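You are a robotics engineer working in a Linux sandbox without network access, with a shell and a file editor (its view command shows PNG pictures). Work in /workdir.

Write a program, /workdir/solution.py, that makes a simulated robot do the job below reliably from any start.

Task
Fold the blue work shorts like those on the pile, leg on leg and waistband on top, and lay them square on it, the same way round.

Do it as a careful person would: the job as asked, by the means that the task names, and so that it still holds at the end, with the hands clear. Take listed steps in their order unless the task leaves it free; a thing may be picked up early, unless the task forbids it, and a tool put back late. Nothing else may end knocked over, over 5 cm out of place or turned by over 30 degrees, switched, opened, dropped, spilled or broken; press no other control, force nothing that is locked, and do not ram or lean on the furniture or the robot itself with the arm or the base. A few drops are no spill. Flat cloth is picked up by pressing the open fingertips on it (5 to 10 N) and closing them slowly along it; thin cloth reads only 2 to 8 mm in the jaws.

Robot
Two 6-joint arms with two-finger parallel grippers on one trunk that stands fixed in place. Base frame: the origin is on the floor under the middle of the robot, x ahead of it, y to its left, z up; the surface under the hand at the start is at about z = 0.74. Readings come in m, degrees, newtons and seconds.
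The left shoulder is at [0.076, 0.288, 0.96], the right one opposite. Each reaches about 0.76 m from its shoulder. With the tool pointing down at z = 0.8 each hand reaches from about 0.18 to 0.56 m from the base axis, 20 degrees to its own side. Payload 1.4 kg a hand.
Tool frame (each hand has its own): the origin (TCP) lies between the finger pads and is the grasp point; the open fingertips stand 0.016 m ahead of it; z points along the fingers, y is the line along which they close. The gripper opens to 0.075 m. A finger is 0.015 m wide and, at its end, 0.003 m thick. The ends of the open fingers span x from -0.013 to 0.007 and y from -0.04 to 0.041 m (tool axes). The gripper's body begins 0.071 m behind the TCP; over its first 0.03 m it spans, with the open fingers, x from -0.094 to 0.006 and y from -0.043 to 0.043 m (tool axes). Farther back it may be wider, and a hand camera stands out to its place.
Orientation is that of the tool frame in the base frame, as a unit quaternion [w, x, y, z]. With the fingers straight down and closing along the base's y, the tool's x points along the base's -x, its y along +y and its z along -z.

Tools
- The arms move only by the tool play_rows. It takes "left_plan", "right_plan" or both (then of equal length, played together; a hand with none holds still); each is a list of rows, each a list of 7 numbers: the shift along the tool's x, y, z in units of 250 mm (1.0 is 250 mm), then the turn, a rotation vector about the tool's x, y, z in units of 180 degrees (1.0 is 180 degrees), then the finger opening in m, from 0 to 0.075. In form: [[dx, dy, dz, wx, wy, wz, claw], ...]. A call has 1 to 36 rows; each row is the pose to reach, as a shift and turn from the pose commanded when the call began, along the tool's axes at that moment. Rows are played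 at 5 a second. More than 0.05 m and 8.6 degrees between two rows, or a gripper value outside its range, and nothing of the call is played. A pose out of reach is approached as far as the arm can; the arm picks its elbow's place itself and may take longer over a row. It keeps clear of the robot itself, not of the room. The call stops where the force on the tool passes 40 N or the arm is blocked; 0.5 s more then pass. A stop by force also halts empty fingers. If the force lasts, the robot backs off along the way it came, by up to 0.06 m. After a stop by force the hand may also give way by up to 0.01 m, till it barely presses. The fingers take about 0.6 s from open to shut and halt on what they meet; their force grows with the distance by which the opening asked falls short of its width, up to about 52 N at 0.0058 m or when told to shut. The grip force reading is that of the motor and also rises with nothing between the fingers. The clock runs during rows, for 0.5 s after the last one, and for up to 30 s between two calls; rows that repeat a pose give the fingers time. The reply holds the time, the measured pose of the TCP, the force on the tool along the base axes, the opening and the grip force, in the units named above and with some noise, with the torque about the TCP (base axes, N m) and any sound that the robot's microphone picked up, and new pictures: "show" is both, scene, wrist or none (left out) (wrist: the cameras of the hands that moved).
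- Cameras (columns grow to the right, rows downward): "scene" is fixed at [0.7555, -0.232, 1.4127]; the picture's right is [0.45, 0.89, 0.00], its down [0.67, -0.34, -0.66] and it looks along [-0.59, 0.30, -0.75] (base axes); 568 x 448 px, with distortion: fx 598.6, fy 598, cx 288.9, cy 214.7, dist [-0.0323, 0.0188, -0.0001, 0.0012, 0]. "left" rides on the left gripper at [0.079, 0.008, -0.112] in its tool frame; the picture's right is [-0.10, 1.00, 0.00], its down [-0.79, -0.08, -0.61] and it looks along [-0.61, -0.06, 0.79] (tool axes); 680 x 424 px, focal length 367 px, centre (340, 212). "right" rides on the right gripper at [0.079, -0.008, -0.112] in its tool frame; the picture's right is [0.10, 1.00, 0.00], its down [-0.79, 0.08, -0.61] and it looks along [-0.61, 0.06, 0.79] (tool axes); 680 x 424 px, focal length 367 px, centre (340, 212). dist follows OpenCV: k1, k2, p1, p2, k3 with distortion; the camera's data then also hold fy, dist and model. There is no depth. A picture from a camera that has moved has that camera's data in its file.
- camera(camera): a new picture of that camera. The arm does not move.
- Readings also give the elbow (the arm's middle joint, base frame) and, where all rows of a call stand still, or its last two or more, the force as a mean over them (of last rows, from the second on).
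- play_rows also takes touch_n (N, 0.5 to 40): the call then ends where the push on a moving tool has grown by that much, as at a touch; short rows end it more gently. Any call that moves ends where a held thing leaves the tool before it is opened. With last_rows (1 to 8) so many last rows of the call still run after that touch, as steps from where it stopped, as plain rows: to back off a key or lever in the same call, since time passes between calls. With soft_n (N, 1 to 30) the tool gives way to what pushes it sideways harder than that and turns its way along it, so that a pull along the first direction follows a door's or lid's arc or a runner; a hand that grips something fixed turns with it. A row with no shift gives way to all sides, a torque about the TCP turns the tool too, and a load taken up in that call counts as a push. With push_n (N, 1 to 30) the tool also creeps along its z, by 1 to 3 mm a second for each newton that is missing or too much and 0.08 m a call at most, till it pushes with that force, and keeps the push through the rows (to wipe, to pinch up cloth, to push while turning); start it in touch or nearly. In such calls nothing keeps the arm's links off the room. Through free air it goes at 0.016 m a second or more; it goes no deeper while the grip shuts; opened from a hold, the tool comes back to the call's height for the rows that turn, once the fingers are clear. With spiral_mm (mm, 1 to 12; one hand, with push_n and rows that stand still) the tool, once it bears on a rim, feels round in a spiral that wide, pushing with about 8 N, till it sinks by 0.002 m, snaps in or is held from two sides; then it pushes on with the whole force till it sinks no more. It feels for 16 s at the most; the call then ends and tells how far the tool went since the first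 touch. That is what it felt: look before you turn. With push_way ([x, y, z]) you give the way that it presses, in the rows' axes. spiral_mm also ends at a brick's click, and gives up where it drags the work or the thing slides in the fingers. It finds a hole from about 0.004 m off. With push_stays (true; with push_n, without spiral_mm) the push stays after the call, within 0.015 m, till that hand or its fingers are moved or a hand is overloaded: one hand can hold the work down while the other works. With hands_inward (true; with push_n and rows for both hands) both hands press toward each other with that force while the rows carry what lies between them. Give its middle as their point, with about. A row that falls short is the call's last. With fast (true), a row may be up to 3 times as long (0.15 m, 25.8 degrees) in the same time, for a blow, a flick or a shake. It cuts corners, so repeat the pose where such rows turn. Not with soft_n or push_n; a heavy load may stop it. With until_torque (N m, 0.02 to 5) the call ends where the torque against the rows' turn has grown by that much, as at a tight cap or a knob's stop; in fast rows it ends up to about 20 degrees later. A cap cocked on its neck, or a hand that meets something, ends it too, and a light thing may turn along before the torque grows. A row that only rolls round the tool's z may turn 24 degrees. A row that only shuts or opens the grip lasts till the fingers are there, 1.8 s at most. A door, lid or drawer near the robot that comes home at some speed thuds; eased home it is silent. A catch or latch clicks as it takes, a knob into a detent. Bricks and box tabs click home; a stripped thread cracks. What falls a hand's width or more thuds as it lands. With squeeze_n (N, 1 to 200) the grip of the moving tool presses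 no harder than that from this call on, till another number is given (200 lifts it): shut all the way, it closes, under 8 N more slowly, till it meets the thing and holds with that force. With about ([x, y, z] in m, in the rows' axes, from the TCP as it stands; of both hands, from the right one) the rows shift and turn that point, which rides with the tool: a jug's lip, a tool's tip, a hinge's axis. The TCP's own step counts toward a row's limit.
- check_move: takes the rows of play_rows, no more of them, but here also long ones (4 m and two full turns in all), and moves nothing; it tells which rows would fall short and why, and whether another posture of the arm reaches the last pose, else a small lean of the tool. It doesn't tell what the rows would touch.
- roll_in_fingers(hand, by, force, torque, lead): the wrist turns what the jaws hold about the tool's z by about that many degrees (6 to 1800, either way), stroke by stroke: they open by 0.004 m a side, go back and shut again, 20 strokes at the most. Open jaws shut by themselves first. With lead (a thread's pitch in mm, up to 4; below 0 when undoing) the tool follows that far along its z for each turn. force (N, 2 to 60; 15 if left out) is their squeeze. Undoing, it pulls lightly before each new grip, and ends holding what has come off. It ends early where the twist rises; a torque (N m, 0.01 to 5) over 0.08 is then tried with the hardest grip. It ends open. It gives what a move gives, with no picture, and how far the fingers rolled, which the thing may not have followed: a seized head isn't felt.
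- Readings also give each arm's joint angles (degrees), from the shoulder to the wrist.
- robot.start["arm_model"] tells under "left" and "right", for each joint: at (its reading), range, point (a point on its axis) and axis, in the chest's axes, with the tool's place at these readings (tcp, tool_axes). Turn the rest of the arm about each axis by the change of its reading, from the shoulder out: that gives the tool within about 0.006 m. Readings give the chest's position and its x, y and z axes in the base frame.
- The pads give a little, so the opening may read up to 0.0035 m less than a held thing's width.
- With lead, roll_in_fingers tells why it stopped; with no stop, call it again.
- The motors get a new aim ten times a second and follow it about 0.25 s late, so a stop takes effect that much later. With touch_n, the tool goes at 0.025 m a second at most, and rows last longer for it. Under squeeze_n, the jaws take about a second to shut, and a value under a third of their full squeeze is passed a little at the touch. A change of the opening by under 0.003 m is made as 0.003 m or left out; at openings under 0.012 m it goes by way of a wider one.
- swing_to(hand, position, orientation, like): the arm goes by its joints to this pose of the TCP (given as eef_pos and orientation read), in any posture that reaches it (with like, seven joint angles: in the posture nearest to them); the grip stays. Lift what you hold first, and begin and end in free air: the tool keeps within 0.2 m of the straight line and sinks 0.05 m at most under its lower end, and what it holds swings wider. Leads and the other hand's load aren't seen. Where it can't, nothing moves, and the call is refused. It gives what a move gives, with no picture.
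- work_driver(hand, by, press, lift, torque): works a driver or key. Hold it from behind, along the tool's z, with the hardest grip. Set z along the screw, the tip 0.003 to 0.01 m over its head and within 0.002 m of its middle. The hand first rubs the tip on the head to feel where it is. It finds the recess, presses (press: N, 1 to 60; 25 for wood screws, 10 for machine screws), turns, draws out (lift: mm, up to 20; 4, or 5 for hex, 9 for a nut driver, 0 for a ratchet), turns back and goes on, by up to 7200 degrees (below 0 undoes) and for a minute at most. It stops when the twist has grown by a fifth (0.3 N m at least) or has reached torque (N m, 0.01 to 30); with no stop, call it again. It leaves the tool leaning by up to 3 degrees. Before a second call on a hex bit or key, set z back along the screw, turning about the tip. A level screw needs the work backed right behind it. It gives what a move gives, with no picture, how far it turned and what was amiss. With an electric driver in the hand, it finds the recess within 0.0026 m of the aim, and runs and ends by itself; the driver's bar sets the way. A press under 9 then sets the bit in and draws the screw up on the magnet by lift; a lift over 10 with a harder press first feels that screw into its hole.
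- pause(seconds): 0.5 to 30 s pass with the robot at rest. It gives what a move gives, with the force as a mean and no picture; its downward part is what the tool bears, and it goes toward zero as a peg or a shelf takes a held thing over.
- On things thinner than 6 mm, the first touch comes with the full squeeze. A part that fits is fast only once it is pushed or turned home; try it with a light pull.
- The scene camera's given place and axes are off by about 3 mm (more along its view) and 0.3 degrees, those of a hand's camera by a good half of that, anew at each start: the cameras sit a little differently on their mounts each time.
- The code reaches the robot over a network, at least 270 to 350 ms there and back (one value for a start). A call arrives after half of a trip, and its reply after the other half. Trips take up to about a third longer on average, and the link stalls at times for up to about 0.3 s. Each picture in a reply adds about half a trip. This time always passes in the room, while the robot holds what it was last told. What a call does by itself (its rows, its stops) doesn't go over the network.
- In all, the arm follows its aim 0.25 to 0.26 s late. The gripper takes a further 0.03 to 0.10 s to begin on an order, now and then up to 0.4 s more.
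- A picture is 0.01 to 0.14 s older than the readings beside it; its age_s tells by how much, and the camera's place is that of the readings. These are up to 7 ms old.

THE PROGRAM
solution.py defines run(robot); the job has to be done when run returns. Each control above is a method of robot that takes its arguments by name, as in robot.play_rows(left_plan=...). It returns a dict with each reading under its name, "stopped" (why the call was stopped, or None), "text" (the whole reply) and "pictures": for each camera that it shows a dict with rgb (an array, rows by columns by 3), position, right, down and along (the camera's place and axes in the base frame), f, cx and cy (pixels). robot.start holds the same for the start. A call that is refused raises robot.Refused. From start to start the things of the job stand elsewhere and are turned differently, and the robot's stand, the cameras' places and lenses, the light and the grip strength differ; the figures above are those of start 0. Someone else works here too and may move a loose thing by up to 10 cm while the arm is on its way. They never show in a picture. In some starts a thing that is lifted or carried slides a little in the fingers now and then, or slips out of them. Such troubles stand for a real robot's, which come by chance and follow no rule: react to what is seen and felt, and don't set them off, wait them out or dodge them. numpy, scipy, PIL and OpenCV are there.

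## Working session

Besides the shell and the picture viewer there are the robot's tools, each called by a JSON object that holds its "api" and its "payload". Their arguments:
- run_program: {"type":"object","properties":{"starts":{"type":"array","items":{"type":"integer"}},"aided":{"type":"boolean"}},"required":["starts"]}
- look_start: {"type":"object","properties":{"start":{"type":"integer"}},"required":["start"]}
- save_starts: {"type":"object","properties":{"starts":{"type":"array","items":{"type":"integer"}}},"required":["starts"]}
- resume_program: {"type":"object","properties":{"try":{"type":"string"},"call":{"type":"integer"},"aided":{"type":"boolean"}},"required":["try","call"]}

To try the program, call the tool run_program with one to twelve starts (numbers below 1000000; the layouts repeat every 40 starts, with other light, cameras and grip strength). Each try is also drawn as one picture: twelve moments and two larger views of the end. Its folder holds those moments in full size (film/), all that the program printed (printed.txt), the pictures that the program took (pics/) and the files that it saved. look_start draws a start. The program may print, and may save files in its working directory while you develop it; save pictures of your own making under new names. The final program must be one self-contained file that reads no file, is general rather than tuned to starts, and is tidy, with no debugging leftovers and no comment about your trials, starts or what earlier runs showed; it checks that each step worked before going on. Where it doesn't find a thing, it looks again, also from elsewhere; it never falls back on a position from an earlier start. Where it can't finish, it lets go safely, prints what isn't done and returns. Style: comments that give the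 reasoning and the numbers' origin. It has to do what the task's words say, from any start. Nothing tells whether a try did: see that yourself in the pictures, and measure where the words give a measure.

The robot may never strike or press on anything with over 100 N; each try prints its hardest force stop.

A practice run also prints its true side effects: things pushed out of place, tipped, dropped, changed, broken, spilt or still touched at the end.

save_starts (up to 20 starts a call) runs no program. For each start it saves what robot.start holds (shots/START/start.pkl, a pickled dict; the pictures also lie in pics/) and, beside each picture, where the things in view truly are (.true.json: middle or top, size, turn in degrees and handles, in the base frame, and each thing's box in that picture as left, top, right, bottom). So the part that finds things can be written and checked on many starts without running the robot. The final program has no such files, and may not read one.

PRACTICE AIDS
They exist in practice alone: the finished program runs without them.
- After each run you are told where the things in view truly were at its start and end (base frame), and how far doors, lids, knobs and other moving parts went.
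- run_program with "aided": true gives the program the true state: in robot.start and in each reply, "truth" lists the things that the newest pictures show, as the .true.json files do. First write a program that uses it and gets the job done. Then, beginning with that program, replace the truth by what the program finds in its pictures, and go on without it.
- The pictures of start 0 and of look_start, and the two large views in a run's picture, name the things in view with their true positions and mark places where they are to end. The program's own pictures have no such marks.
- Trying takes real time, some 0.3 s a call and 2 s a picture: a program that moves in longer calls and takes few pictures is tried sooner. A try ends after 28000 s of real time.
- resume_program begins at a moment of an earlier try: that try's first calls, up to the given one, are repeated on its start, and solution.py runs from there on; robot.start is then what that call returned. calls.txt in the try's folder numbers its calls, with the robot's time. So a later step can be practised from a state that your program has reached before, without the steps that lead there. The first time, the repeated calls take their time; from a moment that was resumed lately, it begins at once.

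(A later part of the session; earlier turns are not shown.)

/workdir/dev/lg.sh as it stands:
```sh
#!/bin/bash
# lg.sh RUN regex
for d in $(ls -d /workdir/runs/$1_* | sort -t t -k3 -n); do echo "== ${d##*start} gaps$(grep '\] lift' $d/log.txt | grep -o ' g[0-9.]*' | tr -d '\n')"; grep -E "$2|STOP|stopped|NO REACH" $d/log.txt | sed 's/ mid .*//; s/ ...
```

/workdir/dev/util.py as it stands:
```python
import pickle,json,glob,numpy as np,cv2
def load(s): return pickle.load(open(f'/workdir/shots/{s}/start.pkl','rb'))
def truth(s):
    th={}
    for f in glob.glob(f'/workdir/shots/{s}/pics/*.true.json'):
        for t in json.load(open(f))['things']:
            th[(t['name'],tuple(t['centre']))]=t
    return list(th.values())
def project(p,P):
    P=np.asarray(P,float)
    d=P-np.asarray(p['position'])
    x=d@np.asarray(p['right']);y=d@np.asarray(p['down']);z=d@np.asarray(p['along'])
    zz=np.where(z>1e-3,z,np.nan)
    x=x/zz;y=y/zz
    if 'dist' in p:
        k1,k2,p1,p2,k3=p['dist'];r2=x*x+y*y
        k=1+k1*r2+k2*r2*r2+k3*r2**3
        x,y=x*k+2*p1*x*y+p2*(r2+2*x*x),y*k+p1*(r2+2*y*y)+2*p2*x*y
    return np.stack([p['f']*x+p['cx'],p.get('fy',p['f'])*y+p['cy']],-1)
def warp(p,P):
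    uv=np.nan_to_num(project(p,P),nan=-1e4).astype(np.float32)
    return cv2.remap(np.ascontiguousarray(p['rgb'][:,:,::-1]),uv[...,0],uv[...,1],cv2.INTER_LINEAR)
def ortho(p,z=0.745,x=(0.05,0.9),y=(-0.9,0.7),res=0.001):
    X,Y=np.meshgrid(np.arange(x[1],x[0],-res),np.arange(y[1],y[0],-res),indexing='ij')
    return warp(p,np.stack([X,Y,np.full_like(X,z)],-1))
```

```bash
cd /workdir/dev; cat consts.txt; echo ------; cat vis.py; echo ------; cat h1.py; echo ------; cat h2.py; echo ------; cat e9.py
```

```text
CAMS={0: [0.7555, -0.232, 1.4127], 1: [0.4045, -0.463, 1.2572], 2: [0.4606, 0.5437, 1.2472], 3: [0.7337, -0.2835, 1.3886], 4: [0.4949, -0.4308, 1.3885], 5: [0.7251, -0.1928, 1.4084], 6: [0.5762, 0.4464, 1.3377], 7: [0.7176, -0.0756, 1.4279], 8: [0.6766, 0.3034, 1.4343], 9: [0.6815, 0.3466, 1.3492], 10: [0.5276, 0.4488, 1.2386], 11: [0.5954, -0.2213, 1.4485], 12: [0.533, -0.3794, 1.3516], 13: [0.7742, -0.2322, 1.348], 14: [0.7764, 0.3582, 1.3573], 15: [0.724, -0.4007, 1.2767], 16: [0.7516, -0.2441, 1.3524], 17: [0.6566, -0.4385, 1.266], 18: [0.343, -0.5406, 1.2425], 19: [0.1811, 0.4306, 1.2875], 20: [0.6014, 0.49, 1.2361], 21: [0.7225, -0.2263, 1.4123], 22: [0.7752, 0.2765, 1.2538], 23: [0.6866, -0.2126, 1.426], 24: [0.7625, -0.2795, 1.3359], 25: [0.3643, -0.4901, 1.3105], 26: [0.7112, -0.0929, 1.4329], 27: [0.7393, 0.1721, 1.393], 28: [0.5204, -0.5512, 1.2726], 29: [0.7507, -0.0714, 1.4484], 30: [0.175, 0.4827, 1.3447], 31: [0.7277, 0.0308, 1.4196], 32: [0.6134, 0.3824, 1.4318], 33: [0.762, 0.0506, 1.3926], 34: [0.5904, 0.423, 1.352], 35: [0.3162, 0.4825, 1.2478], 36: [0.8115, -0.2736, 1.3633], 37: [0.7288, 0.0605, 1.4269], 38: [0.7726, 0.0211, 1.3855], 39: [0.7008, -0.2787, 1.343]}
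MODEL={'left': {'at': [35.85, 24.44, 0.0, 80.99, 74.35, 90.25, 35.79], 'range': [[-148.0, 173.0], [-88.0, 118.0], [0.0, 0.0], [2.0, 175.0], [-88.0, 88.0], [2.0, 178.0], [-118.0, 118.0]], 'point': [[0.06, 0.3, -0.0409], [0.0762, 0.2883, 0.0], [0.0762, 0.2883, 0.0], [0.1647, 0.2243, 0.2403], [0.3691, 0.0766, 0.233], [0.4014, 0.0534, 0.1591], [0.3695, 0.0766, 0.1237]], 'axis': [[0.0, 0.0, -1.0], [0.5856, 0.8106, 0.0], [0.0, 0.0, 0.0], [0.5856, 0.8106, 0.0], [0.5856, 0.8106, 0.0], [0.8106, -0.5856, 0.0038], [-0.0057, -0.0014, 1.0]], 'slides': [False, False, False, False, False, False, False], 'tcp': [0.3263, 0.0768, -0.0076], 'tool_axes': [[-1.0, 0.001, -0.0057], [0.001, 1.0, 0.0014], [0.0057, 0.0014, -1.0]]}, 'right': {'at': [19.25, 18.09, 0.0, 89.79, 72.05, 89.73, 19.28], 'range': [[-148.0, 173.0], [-88.0, 118.0], [0.0, 0.0], [2.0, 175.0], [-88.0, 88.0], [2.0, 178.0], [-118.0, 118.0]], 'point': [[0.06, -0.3, -0.0409], [0.0789, -0.2934, 0.0], [0.0789, -0.2934, 0.0], [0.1563, -0.2663, 0.2509], [0.3938, -0.1834, 0.2328], [0.4312, -0.1704, 0.1589], [0.3939, -0.1832, 0.1235]], 'axis': [[0.0, 0.0, 1.0], [-0.3298, 0.9441, 0.0], [0.0, 0.0, 0.0], [-0.3298, 0.9441, 0.0], [-0.3298, 0.9441, 0.0], [-0.9441, -0.3298, -0.0011], [-0.0005, 0.0048, -1.0]], 'slides': [False, False, False, False, False, False, False], 'tcp': [0.3498, -0.1826, -0.0075], 'tool_axes': [[-1.0, 0.0005, 0.0005], [0.0005, 1.0, 0.0048], [-0.0005, 0.0048, -1.0]]}}
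------
CELL=0.003
GX,GY=np.meshgrid(np.arange(0.06,0.93,CELL),np.arange(-0.9,0.8,CELL),indexing='ij')
def classes(pic):
    if 'cls' not in pic:
        im=cv2.GaussianBlur(pic['rgb'].astype(np.float32),(0,0),0.8)
        t=(im[...,2]-im[...,0])/(im[...,2]+im[...,0]+8)
        bare=(t<0.04)&(im[...,0]>75)
        dark=((t<0.17)&~bare&(im.max(2)<110)).astype(np.uint8)
        dark=cv2.dilate(cv2.morphologyEx(dark,cv2.MORPH_OPEN,np.ones((5,5))),np.ones((7,7)))>0
        pic['cls']=np.where(dark,0,np.where(t>0.13,1,np.where(bare,2,0))).astype(np.uint8)
    return pic['cls']
def project(pic,P):
    d=(P-pic['position'])@np.array([pic['right'],pic['down'],pic['along']]).T
    xy=d[...,:2]/np.maximum(d[...,2:],0.02)
    if 'dist' in pic:
        r2=np.minimum((xy**2).sum(-1,keepdims=True),1);xy=xy*(1+pic['dist'][0]*r2+pic['dist'][1]*r2**2)
    uv=xy*A(pic['f'],pic.get('fy',pic['f']))+A(pic['cx'],pic['cy'])
    return np.where(d[...,2:]>0.02,uv,-9).astype(np.float32)
def hull(pics,z=0.006):
    P=np.stack([GX,GY,np.full_like(GX,TZ+z)],-1);cloth=np.zeros(GX.shape,bool);bare=cloth.copy()
    for p in pics:
        uv=project(p,P);c=cv2.remap(classes(p),uv[...,0],uv[...,1],cv2.INTER_NEAREST)
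        cloth|=c==1;bare|=c==2
    return cloth&~bare,bare
def piece(mask,near):
    m=cv2.morphologyEx(mask.astype(np.uint8),cv2.MORPH_OPEN,np.ones((3,3)))
    n,lab,st,cen=cv2.connectedComponentsWithStats(m);best=None
    for i in range(1,n):
        if st[i,4]*CELL**2<0.01: continue
        k=lab==i;P=np.c_[GX[k],GY[k]];d=np.linalg.norm(P.mean(0)-near[:2])
        if best is None or d<best[0]: best=(d,P)
    return None if best is None else best[1]
def box(P,ang,span=25):
    H=cv2.convexHull(P.astype(np.float32))[:,0];best=None
    for a in ang+np.arange(-span,span+0.1,0.5):
        U=H@Rz(a)[:2,:2];s=np.ptp(U,axis=0)
        if best is None or s.prod()<best[0]: best=(s.prod(),a,U.min(0),s)
    _,a,lo,s=best;return Rz(a)[:2,:2]@lo,a,s
------
def Gat(o,ang): 
    Q=Rz(ang);return lambda u,v,z=0: A(o[0],o[1],TZ+z)+Q@A(u,v,0)
def azim(b,h,p): d=p-b.arm[h].pt[0];return np.degrees(np.arctan2(d[1],d[0]))
def Uv(a): return Rz(a)@A(1,0,0)
def slide(b,G,ang,o,ang2,pts,f=(7,5),op=0.05,tag='slide',extra=0.012,step=0.025):
    n=4;W={h:[] for h in HANDS};mid=np.mean(pts,0);c0=G(*mid);c1=Gat(o,ang2)(*mid)
    for k in np.arange(n+1)/n:
        Q=Rz(ang+(ang2-ang)*k)
        for h,uv in zip(HANDS,pts):
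            p=c0+(c1-c0)*k+Q@A(*(uv-mid),0)+A(0,extra*k*(h=='left'),0);a=azim(b,h,p)
            W[h].append((p,b.arm[h].reach(p+A(0,0,0.03),ori(a))))
    b.go('overS',must=True,**{h:[(on(*w[0],op,0.05),w[0][1],op)] for h,w in W.items()})
    P={}
    for (h,w),ff in zip(W.items(),f):
        d=w[-1][0]-w[0][0];d/=np.linalg.norm(d);F=A(0,0,-ff)
        P[h]=[(on(*w[0],op,0.02),),(on(*w[0],op,0.004),),(None,None,None,F)]+[(on(p,R,op,0.004),R,op,F+0.3*ff*d) for p,R in w]+[(None,None,None,F),(None,None,None,ZERO),(on(*w[-1],op,0.05),)]
    b.go(tag,step=step,must=True,**P)
PARK=dict(left=(A(0.3,0.42,0.95),ori(-75,3),0.075),right=(A(0.3,-0.3,0.95),ori(60,3),0.075))
def fold_corner(b,G,ang,inset=0.02,op=0.04,hgt=0.7,over=0.015,back=0):
    h='left';other='right';arm=b.arm[h]
    R=ori(ang,-20);p=G(0.022,0.196-inset)
    b.go('over',**{h:(on(p,R,op,0.05),R,op),other:PARK[other]},must=True)
    b.pinch(**{h:(p,R,op,G(0,-op/2)-G(0,0))})
    r=0.196-inset-op/2-0.005
    W=[G(0.022-back*a/np.pi,r*np.cos(a)-over*a/np.pi,0.014+hgt*r*np.sin(a)) for a in np.radians([30,60,90,120,150,180])]
    b.go('fold',step=0.03,**{h:[(p,arm.reach(p,R,-90)) for p in W]},must=True)
    p=b.goal[h][0];v=G(0,1)-G(0,0);R=arm.reach(p-0.05*v+A(0,0,0.05),R,-90)
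    b.go('rel',step=0.025,must=True,**{h:[(p-0.012*v,None,0.03),(),(p-0.05*v+A(0,0,0.004),R),(p-0.05*v+A(0,0,0.07),)]})
def fold_hem(b,G,ang,taut=0.9,op=0.04,du=0.025,anchor=0,over=0.0,yaw=0,force=12):
    c=np.array(shorts(b)['own_corners']);d=c[1]-c[2];a=np.degrees(np.arctan2(d[1],d[0]))-13.6
    p=c[1]+Rz(a)@A(-du,-0.004-op/2,0);R=ori(a);arm=b.arm['left']
    b.go('overH',left=[(A(0.3,0.3,0.88),ori(20,0)),(on(p,R,op,0.05),R,op)],must=True,show='wrist')
    b.pinch(left=(p,R,op,ZERO),thick=0.002,force=force,n=8)
    if anchor:
        Ra=ori(45,15,60);q=G(0.025,-0.16)
        b.go('anchor',right=[(on(q,Ra,0.02,0.06),Ra,0.02),(on(q,Ra,0.02,0.008),),(None,None,None,A(0,0,-5))],must=True)
    s=b.goal['left'][0].copy();e=c[0]+Rz(ang)@A(-du-0.008,op-0.012-over,0);e[2]=TZ+0.014;top=G(0.27,-0.03,0.31*taut);s[2]=e[2];W=[]
    m=(s+e)/2
    for k in np.arange(1,9)/8:
        p=m+(s-m)*np.cos(k*np.pi)+(top-m)*np.sin(k*np.pi);W.append((p,arm.reach(p,ori(a+(ang+yaw-a)*min(1,1.3*k)))))
    b.go('hem',step=0.035,left=W,must=True,show='scene')
    v=G(0,1)-G(0,0);q=e-0.03*v+A(-0.012,0,0.004);R=arm.reach(q,ori(ang+yaw))
    b.go('relH',step=0.025,left=[(e-0.008*v,None,0.03),(),(q,R),(q+A(-0.03,0.02,0.07),)])
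    if anchor: b.go('unanchor',right=[(None,None,None,ZERO),(b.goal['right'][0]+A(0,-0.02,0.08),)])
def look(b,tag,x=0.42,y=0.04):
    b.go(tag,left=(A(x,y+0.28,0.95),ori(-75,3),0.075),right=(A(x,y-0.3,0.95),ori(75,3),0.075),show='both',step=0.047,turn=8.2)
def state(b,tag,G=None):
    t=shorts(b);c=np.array(t['own_corners']+[t['neck']])
    if G is not None:
        o=G(0,0);c=(c-o)@np.array([G(1,0)-o,G(0,1)-o,[0,0,1]]).T
    log('S',tag,' '.join(n+'('+' '.join(f'{v*1000:.0f}' for v in p)+')' for n,p in zip(['HR','HL','WL','WR','N'],c)),'top',t['top_z'],'mid',t['centre'])
def push(b,h,p,q,f=8,op=0.05,turn=0,tag='push',yaw=None):
    a=azim(b,h,(p+q)/2) if yaw is None else yaw-turn/2;F=A(0,0,-f);d=(q-p)/np.linalg.norm(q-p);W=[]
    for k in np.arange(4)/3:
        x=p+(q-p)*k;y=a+turn*k;R=b.arm[h].reach(x+Uv(y)*0.01+A(0,0,0.02),ori(y),y);W.append((on(x,R,op,0.008),R,op,F+0.3*f*d))
    b.go('overP',must=True,**{h:(W[0][0]+A(0,0,0.06),W[0][1],op)})
    b.go(tag,step=0.025,must=True,**{h:[W[0][:1],(None,None,None,F)]+W+[(None,None,None,F),(None,None,None,ZERO),(W[-1][0]+A(0,0,0.06),)]})
def bandframe(b):
    t=shorts(b);c=np.array(t['own_corners']);n=np.array(t['neck']);d=c[0]-c[3];a=np.degrees(np.arctan2(d[1],d[0]))+14
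    o=c[3]+Rz(a)@A(0,0.196,0);return Gat(o,a),a
def fold2(b,G,ang,op=0.06,force=16,near=0.006,back=0.19,hgt=0.2,two=0,v=-0.11,more=0.0):
    u=Uv(ang);s0=near+op
    P={'left':G(near+op/2,v)} if not two else {'left':G(near+op/2,-0.035),'right':G(near+op/2,-0.165)}
    R={h:ori(ang-90*SIDE[h],-22*two) for h in P}
    b.go('over2',must=True,**{h:[(on(P[h],R[h],op,0.07),R[h],op)] for h in P})
    b.pinch(force=force,n=8,thick=0.006,lift=0.04,**{h:(P[h],R[h],op,u*op/2) for h in P})
    ub=(back-G(0,v)[0])/u[0]
    V={h:(P[h]-G(0,0))@Uv(ang+90) for h in P}
    def W(L): return {h:[(G(a,V[h],z),b.arm[h].reach(G(a,V[h],z),lean(t,ang)@R[h],ang)) for a,z,t in L] for h in P}
    b.go('f2a',step=0.03,must=True,hold=1,show='scene',**W([(s0+0.02,hgt*0.7,0),(min(s0,ub+0.05),hgt,0),(ub,hgt,0)]));state(b,'up',G)
    uh=(np.array(shorts(b)['own_corners'][0])-G(0,0))@u;ut=uh+0.068-s0+more
    b.go('f2b',step=0.03,must=True,show='both',**W([(ut-0.2,hgt*0.97,0),(ut-0.1,hgt*0.8,-5),(ut-0.03,hgt*0.45,-10),(ut,0.03,-15)]))
    w=W([(ut+0.01,0.028,-10),(ut+s0+0.01,0.024,0),(ut+s0+0.01,0.09,0)])
    b.go('rel2',step=0.02,must=True,**{h:[(*w[h][0],0.035),(),w[h][1],w[h][2]] for h in P})
def packet(b,ang):
    t=shorts(b);c=np.array(t['own_corners']);u=Uv(ang);ly=(0.456-(c[3]-c[0])@u)/2
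    return Gat(c[0]-ly*u+Uv(ang+90)*0.03,ang)
def pile(b):
    x,y,a=b.pile;return Gat((x,y),a+90),a+90
def drag_side(b,ang,op=0.075,force=16,lift=0.1,ug=0.09):
    K=packet(b,ang);P,ap=pile(b);arm=b.arm['right'];v=Uv(ang+90)
    p=K(ug,-0.012+op/2);R=arm.reach(p+A(0,0,0.03),ori(ang),ang)
    b.go('over3',must=True,right=(on(p,R,op,0.08),R,op))
    b.pinch(force=force,n=8,thick=0.008,lift=0.03,right=(p,R,op,v*op/2))
    ue=-0.127+ug;ve=-0.112-0.012+op;s=b.goal['right'][0]
    L=[(P(ue,0.27,lift*0.8),ap),(P(ue,0.17,lift+0.01),ap),(P(ue,0.1,lift),ap)]
    b.go('drag1',step=0.03,must=True,show='both',right=[(p,arm.reach(p,ori(a))) for p,a in L])
    L=[(P(ue,0.05,0.07),ap),(P(ue,ve,0.05),ap)]
    b.go('drag2',step=0.03,must=True,show='both',right=[(p,arm.reach(p,ori(a))) for p,a in L])
    b.go('rel3',step=0.02,right=[(P(ue,ve-0.01,0.05),None,0.035),(),(P(ue,ve-op,0.05),),(P(ue,ve-op,0.12),)])
def drag_corner(b,ang,op=0.06,force=12,head=54,lift=0.075):
    K=packet(b,ang);P,ap=pile(b);arm=b.arm['right'];d=Uv(ap+head);end=P(-0.127,-0.112);K2=Gat(end+0.42*d,ap)
    push(b,'right',K(0.1,0.13),K2(0.1,0.13),f=10,op=0.07,turn=ap-ang,tag='slide2');state(b,'slide2',P)
    K=packet(b,ap);p=K(0.005+op/2,0.03);R=arm.reach(p+A(0,0,0.03),ori(ap+90),ap)
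    b.go('over3',must=True,right=(on(p,R,op,0.08),R,op),show='both')
    b.pinch(force=force,n=8,thick=0.012,lift=0.03,right=(p,R,op,Uv(ap)*op/2))
    e=P(-0.127+0.005+op,-0.112+0.03);s=b.goal['right'][0]
    L=[s-0.03*d+A(0,0,0.03),e+0.27*d+A(0,0,lift),e+0.18*d+A(0,0,lift)]
    b.go('drag1',step=0.03,must=True,show='both',right=[(p,arm.reach(p,ori(ap+90))) for p in L])
    b.go('drag2',step=0.03,must=True,show='both',right=[(p,arm.reach(p,ori(ap+70))) for p in [e+A(0,0,0.052)]])
    u=Uv(ap);b.go('rel3',step=0.02,right=[(e-0.01*u+A(0,0,0.052),None,0.035),(),(e-0.04*u+A(0,0,0.06),),(e-0.04*u+A(0,0,0.13),)])
def final(b):
    P,ap=pile(b);b.go('end',right=(P(-0.03,0.02,0.24),ori(ap,-10),0.075),show='both');state(b,'end',P)
------
def look(b,tag,c,half=0.19):
    W={}
    for h,s in SIDE.items():
        p=A(c[0]-0.05,c[1]+s*half,0.955);W[h]=(p,b.arm[h].reach(p,ori(-78*s)),0.0)
    b.go(tag,show='both',step=0.047,turn=8.2,hold=1,**W)
    return [b.last['pictures'][h]['true'] for h in HANDS]
def look1(b,tag,c,poses,z=0.955):
    V=[]
    for d,yaw in poses:
        p=A(c[0],c[1],z)-d*Uv(yaw);b.go(tag,show='wrist',step=0.047,turn=8.2,hold=1,right=(p,b.arm['right'].reach(p,ori(yaw)),0.0));V.append(b.last['pictures']['right']['true'])
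    return V
def packet(b,V,near,ang):
    P=piece(hull(V,0.01)[0],near);o,a,s=box(P,ang,12);U=(P-o)@Rz(a)[:2,:2];c=U[np.argmin(U.sum(1))]
    v0=U[(U[:,0]>0.015)&(U[:,0]<0.05),1].min()
    log('packet',o,a,s,'corner',v0);return Gat(o,a),a,s,v0
def track(b,h,L,toward=None): return [(p,b.arm[h].reach(p,R,toward))+tuple(r) for p,R,*r in L]
def fold2(b,G,ang,op=0.065,force=16,near=0.006,back=0.19,hgt=0.2,v=-0.12,more=0.0,side=0.14):
    u=Uv(ang);s0=near+op;p=G(near+op/2,v);R=ori(ang-90)
    b.go('over2',must=True,left=(on(p,R,op,0.07),R,op),right=PARK['right'])
    b.pinch(force=force,n=8,thick=0.006,lift=0.04,left=(p,R,op,u*op/2))
    ub=(back-G(0,v)[0])/u[0];v2=v+side*(0.14-ub)
    W=lambda L: track(b,'left',[(G(a,w,z),lean(t,ang)@R) for a,w,z,t in L],ang)
    b.go('f2a',step=0.03,must=True,hold=1,left=W([(s0+0.02,v,hgt*0.7,0),(min(s0,ub+0.05),(v+v2)/2,hgt,0),(ub,v2,hgt,0)]));state(b,'up',G)
    uh=(np.array(shorts(b)['own_corners'][0])-G(0,0))@u;ut=uh+0.068-s0+more;log('uh-ub',uh-ub)
    b.go('f2b',step=0.03,must=True,left=W([(ut-0.2,v2,hgt*0.97,0),(ut-0.1,v2,hgt*0.8,-5),(ut-0.03,v2,hgt*0.45,-10),(ut,v2,0.03,-15)]))
    w=W([(ut+0.01,v2,0.028,-10),(ut+s0+0.01,v2,0.024,0),(ut+s0+0.01,v2,0.09,0)])
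    b.go('rel2',step=0.02,left=[(*w[0],0.035),(),w[1],w[2]])
    return G(uh-0.06,v2-0.04)
def drag_side(b,K,ang,size,v0,op=0.055,force=14,lift=0.11,ug=0.11,inner=0.045):
    P,ap=pile(b);v=Uv(ang+90);T=lambda L:track(b,'right',L)
    p=K(ug,0.012+inner-op/2);R=b.arm['right'].reach(p+A(0,0,0.03),ori(ang),ang);R=lean(8,ang+90)@R
    b.go('over3',must=True,right=(on(p,R,op,0.08),R,op),show='wrist')
    b.pinch(force=force,n=8,thick=0.002,lift=0.03,right=(p,R,op,v*op/2))
    ue=-0.127+ug;ve=-0.135+0.012+inner;R=ori(ap)
    b.go('drag1',step=0.03,must=True,show='both',right=T([(P(ue,0.27,lift*0.8),R),(P(ue,0.17,lift+0.01),R),(P(ue,0.1,lift),R)]))
    b.go('drag2',step=0.03,must=True,show='both',right=T([(P(ue,0.05,0.07),R),(P(ue,ve,0.05),R)]))
    b.go('rel3',step=0.02,right=T([(P(ue,ve-0.01,0.05),R,0.035),(P(ue,ve-0.011,0.05),R),(P(ue,ve-op,0.05),R),(P(ue,ve-op,0.12),R)]))
def drag_corner(b,K,ang,size,v0,op=0.06,force=12,head=54,lift=0.075,diag=0,ins=0.025):
    P,ap=pile(b);d=Uv(ap+head);K2=Gat(P(-0.13,-0.138)+0.4*d,ap);T=lambda L:track(b,'right',L)
    push(b,'right',K(0.08,0.13),K2(0.08,0.13),f=10,op=0.07,turn=ap-ang,tag='slide2');state(b,'slide2',P)
    K,ang,size,v0=packet(b,look1(b,'slid2',K2(0.1,0.13),[(0.17,ap+70),(0.17,ap)]),K2(0.13,0.15),ap)
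    a=ang+diag;w=Uv(a);c=K(0.005,v0+ins*(diag==0)+0.005);p=c+w*(op/2+0.008*(diag>0));R=b.arm['right'].reach(p+A(0,0,0.03),ori(a-90 if diag else a-80),a-90 if diag==0 else None) if diag==0 else b.arm['right'].reach(p+A(0,0,0.03),ori(a-90),a-90)
    b.go('over3',must=True,right=(on(p,R,op,0.08),R,op),show='wrist')
    b.pinch(force=force,n=8,thick=0.012,lift=0.03,right=(p,R,op,w*op/2))
    g=Rz(-ang)@(p+w*op/2-K(0,0));e=P(-0.13+g[0],-0.138+g[1]);s=b.goal['right'][0];R=ori(ap+diag-90+10*(diag==0))
    b.go('drag1',step=0.03,must=True,show='both',right=T([(s-0.02*d+A(0,0,0.035),R),(e+0.27*d+A(0,0,lift),R),(e+0.18*d+A(0,0,lift),R)]))
    b.go('drag2',step=0.03,must=True,show='both',right=T([(e+A(0,0,0.052),R)]))
    u=Uv(ap+diag);b.go('rel3',step=0.02,right=T([(e-0.01*u+A(0,0,0.052),R,0.035),(e-0.011*u+A(0,0,0.052),R),(e-0.05*u+A(0,0,0.06),R),(e-0.05*u+A(0,0,0.13),R)]))
def hang(b,K,ang,size,v0,op=0.065,force=14,vg=0.16):
    P,ap=pile(b);u=Uv(ang);T=lambda L:track(b,'right',L)
    p=K(0.003+op/2,vg);R=b.arm['right'].reach(p+A(0,0,0.03),ori(ang+90),ang+90)
    b.go('over3',must=True,right=(on(p,R,op,0.08),R,op),left=PARK['left'],show='wrist')
    b.pinch(force=force,n=8,thick=0.012,lift=0.03,right=(p,R,op,u*op/2))
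    v=-0.138+vg;z=0.032;R=ori(ap+70)
    b.go('drag1',step=0.035,must=True,show='both',hold=3,right=T([(K(0.12,vg,0.15),ori(ang+85)),(K(0.16,vg-0.05,0.27),ori(ang+80)),(P(0.13,v+0.15,z+0.255),R),(P(0.13,v,z+0.25),R)]))
    b.go('drag2',step=0.025,must=True,show='both',right=T([(P(0.11,v,z+0.2),R),(P(0.05,v,z+0.15),R),(P(-0.09,v,z+0.03),ori(ap+55))]))
    R=ori(ap+50);b.go('rel3',step=0.02,right=T([(P(-0.1,v,z+0.025),R,0.035),(P(-0.101,v,z+0.025),R),(P(-0.135,v,z+0.035),R),(P(-0.135,v,z+0.11),R)]))
def final(b):
    P,ap=pile(b);look1(b,'end',P(0,0),[(0.17,ap+70),(0.17,ap),(0.17,ap-80)],0.97);b.snap('scene');state(b,'end',P)
------
def run(robot):
    k=which(robot);b=Bot(robot);G,ang=survey(b);b.pile=PILES[k]
    H,F,T,K={0:(dict(op=0.055),dict(),drag_side,dict()),3:(dict(op=0.05),dict(back=0.27),drag_corner,dict()),5:(dict(op=0.06),dict(),drag_corner,dict(diag=50)),
      6:(dict(op=0.05,force=8),dict(more=0.06),hang,dict()),7:(dict(op=0.04),dict(back=0.27,more=0.06),hang,dict(op=0.055)),11:(dict(op=0.055,force=8),dict(v=-0.135,side=0.08),drag_corner,dict(diag=50,lift=0.06,op=0.05)),
      13:(dict(op=0.05,force=16),dict(v=-0.11,side=0.17,op=0.075),drag_corner,dict(lift=0.06,op=0.05)),2:(dict(op=0.055,du=0.035),dict(back=0.32),drag_side,dict(inner=0.035,op=0.05,lift=0.09))}[k]
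    try:
        slide(b,G,ang,(0.19,0.185),ang-3,[(0.22,0.2),(0.23,-0.13)],(9,8));state(b,'slid',Gat((0.185,0.175),ang));G,ang=frame(b.last['truth'])
        fold_corner(b,G,ang,back=0.012);state(b,'W',G);fold_hem(b,G,ang,taut=0.52,**H);state(b,'H',G)
        look(b,'half',G(0.26,-0.14));G,ang=bandframe(b)
        push(b,'left',G(0.3,-0.14),G(0.3,-0.14)+Uv(ang)*max(0.01,0.255-G(0,-0.1)[0]));state(b,'pushed',G);G,ang=bandframe(b)
        c=fold2(b,G,ang,**F);V=look(b,'packet',c);state(b,'packet',G)
        T(b,*packet(b,V,c,ang),**K);final(b)
    except Stop as e: log('stopped',e)
```

View /workdir/start0/pics/000_scene.png

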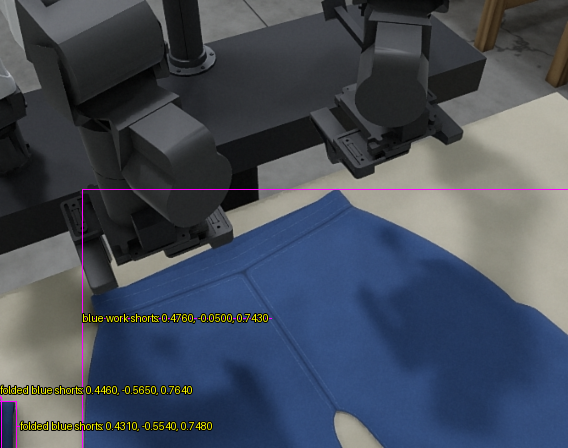

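```bash
cd /workdir/dev; cat mont.py ov.py hv.py crop.py; cat pattern.txt; ls /workdir/runs/012_start3 /workdir/runs/012_start3/pics | head -120; cat /workdir/runs/012_start3/calls.txt | head -60
```

```text
import sys,glob,cv2,numpy as np,os,pickle
def img(f):
    return pickle.load(open(f,'rb'))['rgb'][:,:,::-1].copy() if f.endswith('.pkl') else cv2.imread(f)
def mont(files,out,cols=3,w=640):
    ims=[]
    for f in files:
        im=img(f);h=int(w*424/680)
        if not f.endswith('_s.pkl') and f.endswith('.pkl'): im=im[::-1,::-1].copy()
        s=min(w/im.shape[1],h/im.shape[0])
        im=cv2.resize(im,None,fx=s,fy=s,interpolation=cv2.INTER_AREA);c=np.zeros((h,w,3),np.uint8);c[:im.shape[0],:im.shape[1]]=im[:h,:w]
        cv2.putText(c,f.split('start')[1].split('/')[0]+' '+os.path.basename(f)[1:-4],(4,14),0,0.5,(0,255,255),1,cv2.LINE_AA);ims.append(c)
    while len(ims)%cols: ims.append(ims[0]*0)
    cv2.imwrite(out,np.vstack([np.hstack(ims[i:i+cols]) for i in range(0,len(ims),cols)]),[cv2.IMWRITE_JPEG_QUALITY,90])
if __name__=='__main__':
    # mont.py RUN starts cols width tag...
    run=sys.argv[1];cols=int(sys.argv[3]);w=int(sys.argv[4]);fs=[]
    ds=sorted(glob.glob(f'/workdir/runs/{run}_*'),key=lambda d:int(d.split('start')[1].split('_')[0])) if sys.argv[2]=='all' else [glob.glob(f'/workdir/runs/{run}_*start{s}')[0] for s in sys.argv[2].split(',')]
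    for d in ds:
        for a in sys.argv[5:]: fs+=sorted(glob.glob(f'{d}/s???_{a}.pkl'))
    mont(fs,'/workdir/pics/m.jpg',cols,w)
import sys,glob,pickle,cv2,numpy as np
from util import project
def fingers(p):
    im=p['rgb'].astype(float);t=(im[...,2]-im[...,0])/(im.sum(2)*2/3+8)
    return ((np.abs(t)<0.1)&(im.max(2)<95)).astype(np.uint8)
def ov(files,x=(0.12,0.86),y=(-0.45,0.45),res=0.002,z=0.748):
    X,Y=np.meshgrid(np.arange(x[1],x[0],-res),np.arange(y[1],y[0],-res),indexing='ij');P=np.stack([X,Y,np.full_like(X,z)],-1)
    best=np.zeros(X.shape);out=np.zeros(X.shape+(3,),np.uint8)
    for f in files:
        p=pickle.load(open(f,'rb'));t=p['true'];uv=np.nan_to_num(project(t,P),nan=-1e4).astype(np.float32)
        im=cv2.remap(np.ascontiguousarray(p['rgb'][:,:,::-1]),uv[...,0],uv[...,1],cv2.INTER_LINEAR)
        m=cv2.dilate(cv2.morphologyEx(fingers(p),cv2.MORPH_OPEN,np.ones((5,5))),np.ones((7,7)))
        ok=cv2.remap((1-0.95*m).astype(np.float32),uv[...,0],uv[...,1],cv2.INTER_NEAREST)
        d=P-t['position'];r=np.linalg.norm(d,axis=-1);w=ok*t['f']*np.abs(d[...,2])/r**2
        k=w>best;out[k]=im[k];best[k]=w[k]
    for v in np.arange(-1,1.01,0.1):
        r=int((x[1]-v)/res);c=int((y[1]-v)/res)
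        if 0<=r<out.shape[0]: out[r,:8]=255;cv2.putText(out,f'{v:.1f}',(9,r+4),0,0.35,(0,0,255),1)
        if 0<=c<out.shape[1]: out[-8:,c]=255;cv2.putText(out,f'{v:.1f}',(c-10,out.shape[0]-10),0,0.35,(0,0,255),1)
    return out
def dirs(run,which):
    ds=sorted(glob.glob(f'/workdir/runs/{run}_*'),key=lambda d:int(d.split('start')[1].split('_')[0]))
    return ds if which=='all' else [glob.glob(f'/workdir/runs/{run}_*start{s}')[0] for s in which.split(',')]
def grid(ims,cols,out='/workdir/pics/m.jpg'):
    h=max(i.shape[0] for i in ims);w=max(i.shape[1] for i in ims);ims=[np.pad(i,((0,h-i.shape[0]+2),(0,w-i.shape[1]+2),(0,0))) for i in ims]
    while len(ims)%cols: ims.append(ims[0]*0)
    cv2.imwrite(out,np.vstack([np.hstack(ims[i:i+cols]) for i in range(0,len(ims),cols)]),[cv2.IMWRITE_JPEG_QUALITY,90])
if __name__=='__main__':
    # ov.py RUN starts cols x0,x1,y0,y1,res[,z] tag...
    a=list(map(float,sys.argv[4].split(',')));ims=[]
    for d in dirs(sys.argv[1],sys.argv[2]):
        for tag in sys.argv[5:]:
            fs=sorted(glob.glob(f'{d}/s???_{tag}_?.pkl' if '_' not in tag else f'{d}/s???_{tag}.pkl'));im=ov(fs,a[0:2],a[2:4],*a[4:])
            im=np.clip(255*(im/255.)**0.8,0,255).astype(np.uint8)
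            cv2.putText(im,d.split('start')[1]+' '+tag,(30,14),0,0.5,(0,255,255),1,cv2.LINE_AA);ims.append(im)
    grid(ims,int(sys.argv[3]))
import sys,glob,pickle,cv2,numpy as np
exec(open('lib2.py').read());exec(open('pattern.txt').read());exec(open('vis.py').read())
from ov import dirs,grid
def load(d,tag): return [pickle.load(open(f,'rb'))['true'] for f in sorted(glob.glob(f'{d}/s???_{tag}_[lr].pkl'))]
def draw(m,b,x=(0.1,0.9),y=(-0.3,0.4)):
    im=np.zeros(m.shape+(3,),np.uint8);im[m]=(200,90,30);im[b]=(200,220,220);return im
if __name__=='__main__':
    ims=[]
    for d in dirs(sys.argv[1],sys.argv[2]):
        for tag in sys.argv[3:]:
            m,b=hull(load(d,tag));im=draw(m,b);ims.append(im[::-1,::-1][:,60:430].copy())
            P=piece(m,A(0.45,0));print(d[-3:],tag,box(P,4))
    grid(ims,4)
import sys,glob,pickle,cv2,numpy as np
from util import project
from ov import dirs,grid
def crop(f,P,half=90,out=300):
    p=pickle.load(open(f,'rb'));uv=project(p['true'],np.array(P,float)[None])[0];M=np.array([[-1,0,uv[0]+half],[0,-1,uv[1]+half]])*out/(2*half)
    if f.endswith('_s.pkl'): M=np.array([[1,0,-uv[0]+half],[0,1,-uv[1]+half]])*out/(2*half)
    im=cv2.warpAffine(np.ascontiguousarray(p['rgb'][:,:,::-1]),M,(out,out),flags=cv2.INTER_CUBIC);im=np.clip(255*(im/255.)**0.7,0,255).astype(np.uint8)
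    cv2.putText(im,f.split('start')[1].replace('.pkl',''),(4,14),0,0.45,(0,255,255),1,cv2.LINE_AA);return im
def truth(f):
    p=pickle.load(open(f,'rb'));return [t for t in p['read']['truth'] if 'own_corners' in t][0]
PATTERN=np.array([[479.5, 310.6, 7.2], [474.0, 312.7, 6.6], [379.5, 305.4, 4.0], [315.2, 298.5, 3.7], [304.6, 294.3, 3.5], [294.0, 285.6, 3.5], [286.6, 282.1, 3.7], [260.8, 280.7, 3.9], [226.7, 274.2, 4.4], [185.9, 263.0, 4.7], [157.1, 252.7, 4.8], [94.9, 225.1, 4.7], [44.3, 196.9, 4.9], [35.0, 195.1, 5.1], [6.9, 195.7, 6.4], [3.3, 194.2, 6.6], [1.6, 191.4, 6.7], [0.9, 182.7, 5.9], [2.5, 148.1, 2.5], [2.1, -181.5, 9.1], [-2.8, -190.2, 7.8], [-1.7, -193.6, 8.3], [10.4, -197.4, 9.6], [43.9, -200.6, 5.9], [67.5, -215.2, 5.3], [106.5, -235.7, 5.2], [144.2, -252.6, 5.1], [179.3, -266.0, 4.9], [233.9, -281.0, 4.2], [267.6, -286.5, 3.8], [287.3, -287.4, 3.6], [304.3, -299.5, 3.5], [312.0, -303.0, 3.4], [470.7, -318.0, 6.5], [475.4, -317.7, 6.9], [479.8, -315.3, 6.9], [482.2, -308.1, 6.9], [479.8, -277.0, 4.3], [479.9, -56.0, 5.0], [477.9, -39.0, 3.3], [474.1, -36.5, 2.8], [402.7, -29.9, 2.5], [319.0, -19.8, 2.6], [300.7, -13.0, 2.4], [294.7, -7.8, 2.1], [292.4, -1.7, 1.7], [296.8, 5.2, 1.9], [316.9, 13.8, 2.3], [460.1, 30.3, 2.2], [468.2, 28.8, 3.0], [473.7, 31.2, 3.6], [478.5, 36.6, 4.3], [481.2, 45.8, 4.5], [480.0, 88.1, 4.3], [480.7, 268.0, 4.0], [483.0, 298.0, 7.1], [481.8, 306.5, 7.1]])/1000
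/workdir/runs/012_start3:
calls.txt
film
film.png
log.txt
pics
printed.txt
s000_survey_r.pkl
s001_survey_l.pkl
s002_survey_r.pkl
s003_survey_l.pkl
s004_survey_r.pkl
s005_survey_l.pkl
s006_lift_l.pkl
s007_overH_l.pkl
s008_lift_l.pkl
s009_hem_s.pkl
s010_half_s.pkl
s011_half_r.pkl
s012_half_l.pkl
s013_lift_l.pkl
s014_packet_s.pkl
s015_packet_r.pkl
s016_packet_l.pkl
s017_slid2_r.pkl
s018_slid2_r.pkl
s019_over3_r.pkl
s020_lift_r.pkl
s021_drag1_s.pkl
s022_drag1_r.pkl
s023_drag2_s.pkl
s024_drag2_r.pkl
s025_end_r.pkl
s026_end_r.pkl
s027_end_r.pkl
s028_end_s.pkl
solution.py

/workdir/runs/012_start3/pics:
000_left.json
000_left.png
000_right.json
000_right.png
000_scene.json
000_scene.png
001_left.json
001_left.png
001_right.json
001_right.png
002_left.json
002_left.png
002_right.json
002_right.png
004_left.json
004_left.png
004_right.json
004_right.png
013_left.json
013_left.png
017_left.json
017_left.png
022_left.json
022_left.png
023_scene.json
023_scene.png
025_left.json
025_left.png
025_right.json
025_right.png
025_scene.json
025_scene.png
033_left.json
033_left.png
039_left.json
039_left.png
039_right.json
039_right.png
039_scene.json
039_scene.png
043_right.json
043_right.png
044_right.json
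044_right.png
046_right.json
046_right.png
050_right.json
050_right.png
051_right.json
051_right.png
051_scene.json
051_scene.png
052_right.json
052_right.png
052_scene.json
052_scene.png
054_right.json
054_right.png
056_right.json
056_right.png
057_right.json
057_right.png
059_scene.json
059_scene.png
1 1.8 s play_rows
2 5.3 s play_rows
3 8.4 s play_rows
4 10.6 s play_rows
5 17.0 s play_rows
6 20.1 s play_rows
7 22.9 s play_rows
8 25.1 s play_rows
9 26.8 s play_rows
10 31.0 s play_rows
11 33.3 s play_rows
12 37.2 s play_rows
13 39.9 s play_rows
14 43.0 s play_rows
15 44.9 s play_rows
16 50.9 s play_rows
17 53.7 s play_rows
18 57.2 s play_rows
19 60.1 s play_rows
20 64.0 s play_rows
21 67.1 s play_rows
22 69.8 s play_rows
23 72.6 s play_rows
24 74.8 s play_rows
25 77.8 s play_rows
26 82.2 s play_rows
27 85.4 s play_rows
28 87.9 s play_rows
29 91.0 s play_rows
30 96.7 s play_rows
31 99.0 s play_rows
32 102.0 s play_rows
33 105.4 s play_rows
34 108.0 s play_rows
35 110.6 s play_rows
36 112.5 s play_rows
37 115.7 s play_rows
38 118.4 s play_rows
39 121.4 s play_rows
40 126.5 s play_rows
41 130.1 s play_rows
42 133.4 s play_rows
43 133.9 s camera
```

```bash
cd /workdir/dev; python3 ov.py 012 3,5,11,13 4 0.1,0.8,-0.85,-0.1,0.0017,0.78 end; cp ../pics/m.jpg ../pics/m1.jpg; python3 ov.py 012 all 4 0.2,0.85,-0.3,0.35,0.0016,0.755 packet; ./lg.sh 012 'S end|S packet|packet \['
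```

```text
== 0 gaps g6.8 g3.4 g7.8 g8.4
S packet HR(265 -290 2) HL(257 -274 37) WL(344 -179 5) WR(334 -171 28) N(346 4 20) top 0.779
packet [ 0.306 -0.105] -1.0231606504160187 [0.276 0.294] corner 0.009319603463951217
S end HR(70 -81 34) HL(64 -98 45) WL(129 160 1) WR(138 170 34) N(52 318 21) top 0.806
== 2 gaps g4.9 g5.5 g10.4 g6.4
S packet HR(400 -302 3) HL(382 -285 33) WL(464 -189 5) WR(441 -188 39) N(465 -14 29) top 0.786
packet [ 0.426 -0.108] -1.184912400002716 [0.274 0.295] corner 0.004075558171917187
NO REACH [ 0.307 -0.678  0.97 ]
STOP  ['right hand : row 14 (row 14: joint 6 at its end (1 is at the shoulder); short by 0.007 m and 8.0 degrees)']
S end HR(-2 2 33) HL(78 -87 47) WL(124 163 2) WR(132 162 50) N(40 303 25) top 0.809
== 3 gaps g7.1 g4.4 g7.8 g11.1
S packet HR(366 -297 3) HL(342 -295 27) WL(439 -185 9) WR(424 -189 37) N(442 -11 25) top 0.784
packet [ 0.386 -0.115] -3.85910366967542 [0.279 0.29 ] corner 0.0038964143259923615
packet [ 0.469 -0.397] 9.0 [0.283 0.301] corner 0.008649842693030261
NO REACH [ 0.366 -0.781  0.97 ]
STOP  ['right hand : row 18 (row 18: joint 6 at its end (1 is at the shoulder); short by 0.003 m and 6.0 degrees)']
S end HR(119 -109 22) HL(90 -129 47) WL(176 -6 20) WR(152 -35 38) N(173 144 52) top 0.805
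== 5 gaps g7.0 g3.5 g7.8 g6.6
S packet HR(274 -290 2) HL(264 -247 38) WL(350 -171 5) WR(338 -171 33) N(350 4 24) top 0.779
packet [ 0.307 -0.098] -2.1097318958122013 [0.274 0.295] corner 0.007022047416497133
packet [ 0.429 -0.341] 16.0 [0.284 0.299] corner 0.005489411245447969
NO REACH [ 0.367 -0.741  0.97 ]
STOP  ['right hand : row 14 (row 14: joint 6 at its end (1 is at the shoulder); short by 0.007 m and 10.0 degrees)']
S end HR(105 -71 34) HL(98 -81 54) WL(153 31 34) WR(141 23 58) N(121 198 29) top 0.806
== 6 gaps g8.0 g4.0 g6.3 g7.1
S packet HR(282 -287 2) HL(269 -268 42) WL(397 -167 28) WR(282 -154 34) N(276 -124 30) top 0.801
packet [ 0.335 -0.043] 1.0971168782347647 [0.3   0.225] corner 0.0002747098348909996
STOP  ["right hand : row 1 (row 1: the arm can't take that pose from this posture; short by 0.008 m and 0.0 degrees)"]
stopped lift
== 7 gaps g6.1 g3.7 g9.0 g9.1
S packet HR(352 -297 3) HL(338 -272 23) WL(453 -184 9) WR(420 -168 41) N(453 -7 30) top 0.785
packet [ 0.408 -0.108] 0.12086750940441249 [0.285 0.3  ] corner 0.045360633067359594
STOP  ["right hand : row 3 (row 3: the arm can't take that pose from this posture; short by 0.009 m and 0.0 degrees)"]
stopped lift
== 11 gaps g6.3 g4.2 g9.3 g6.9
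S packet HR(279 -291 3) HL(259 -266 36) WL(321 -180 6) WR(288 -168 55) N(220 -129 43) top 0.795
packet [ 0.287 -0.106] -3.223620789269546 [0.265 0.288] corner 0.006751332633867677
packet [ 0.43  -0.298] 3.0 [0.262 0.298] corner 0.010230999707900437
NO REACH [ 0.278 -0.655  0.97 ]
STOP  ['right hand : row 16 (row 16: joint 6 at its end (1 is at the shoulder); short by 0.003 m and 5.0 degrees)']
S end HR(124 -54 34) HL(109 -79 45) WL(139 35 36) WR(123 14 57) N(111 194 37) top 0.809
== 13 gaps g7.0 g4.4 g8.0 g10.3
S packet HR(259 -266 2) HL(245 -262 32) WL(335 -174 4) WR(316 -183 25) N(342 -4 29) top 0.781
packet [ 0.284 -0.076] -4.073379842290267 [0.28  0.282] corner 0.0012876060025327261
packet [ 0.494 -0.315] 4.0 [0.277 0.3  ] corner 0.0023019473958016956
NO REACH [ 0.345 -0.667  0.97 ]
STOP  ['right hand : row 20 (row 20: joint 6 at its end (1 is at the shoulder); short by 0.003 m and 4.0 degrees)']
S end HR(98 -104 38) HL(81 -133 44) WL(160 -37 28) WR(139 -54 45) N(169 124 55) top 0.809
```

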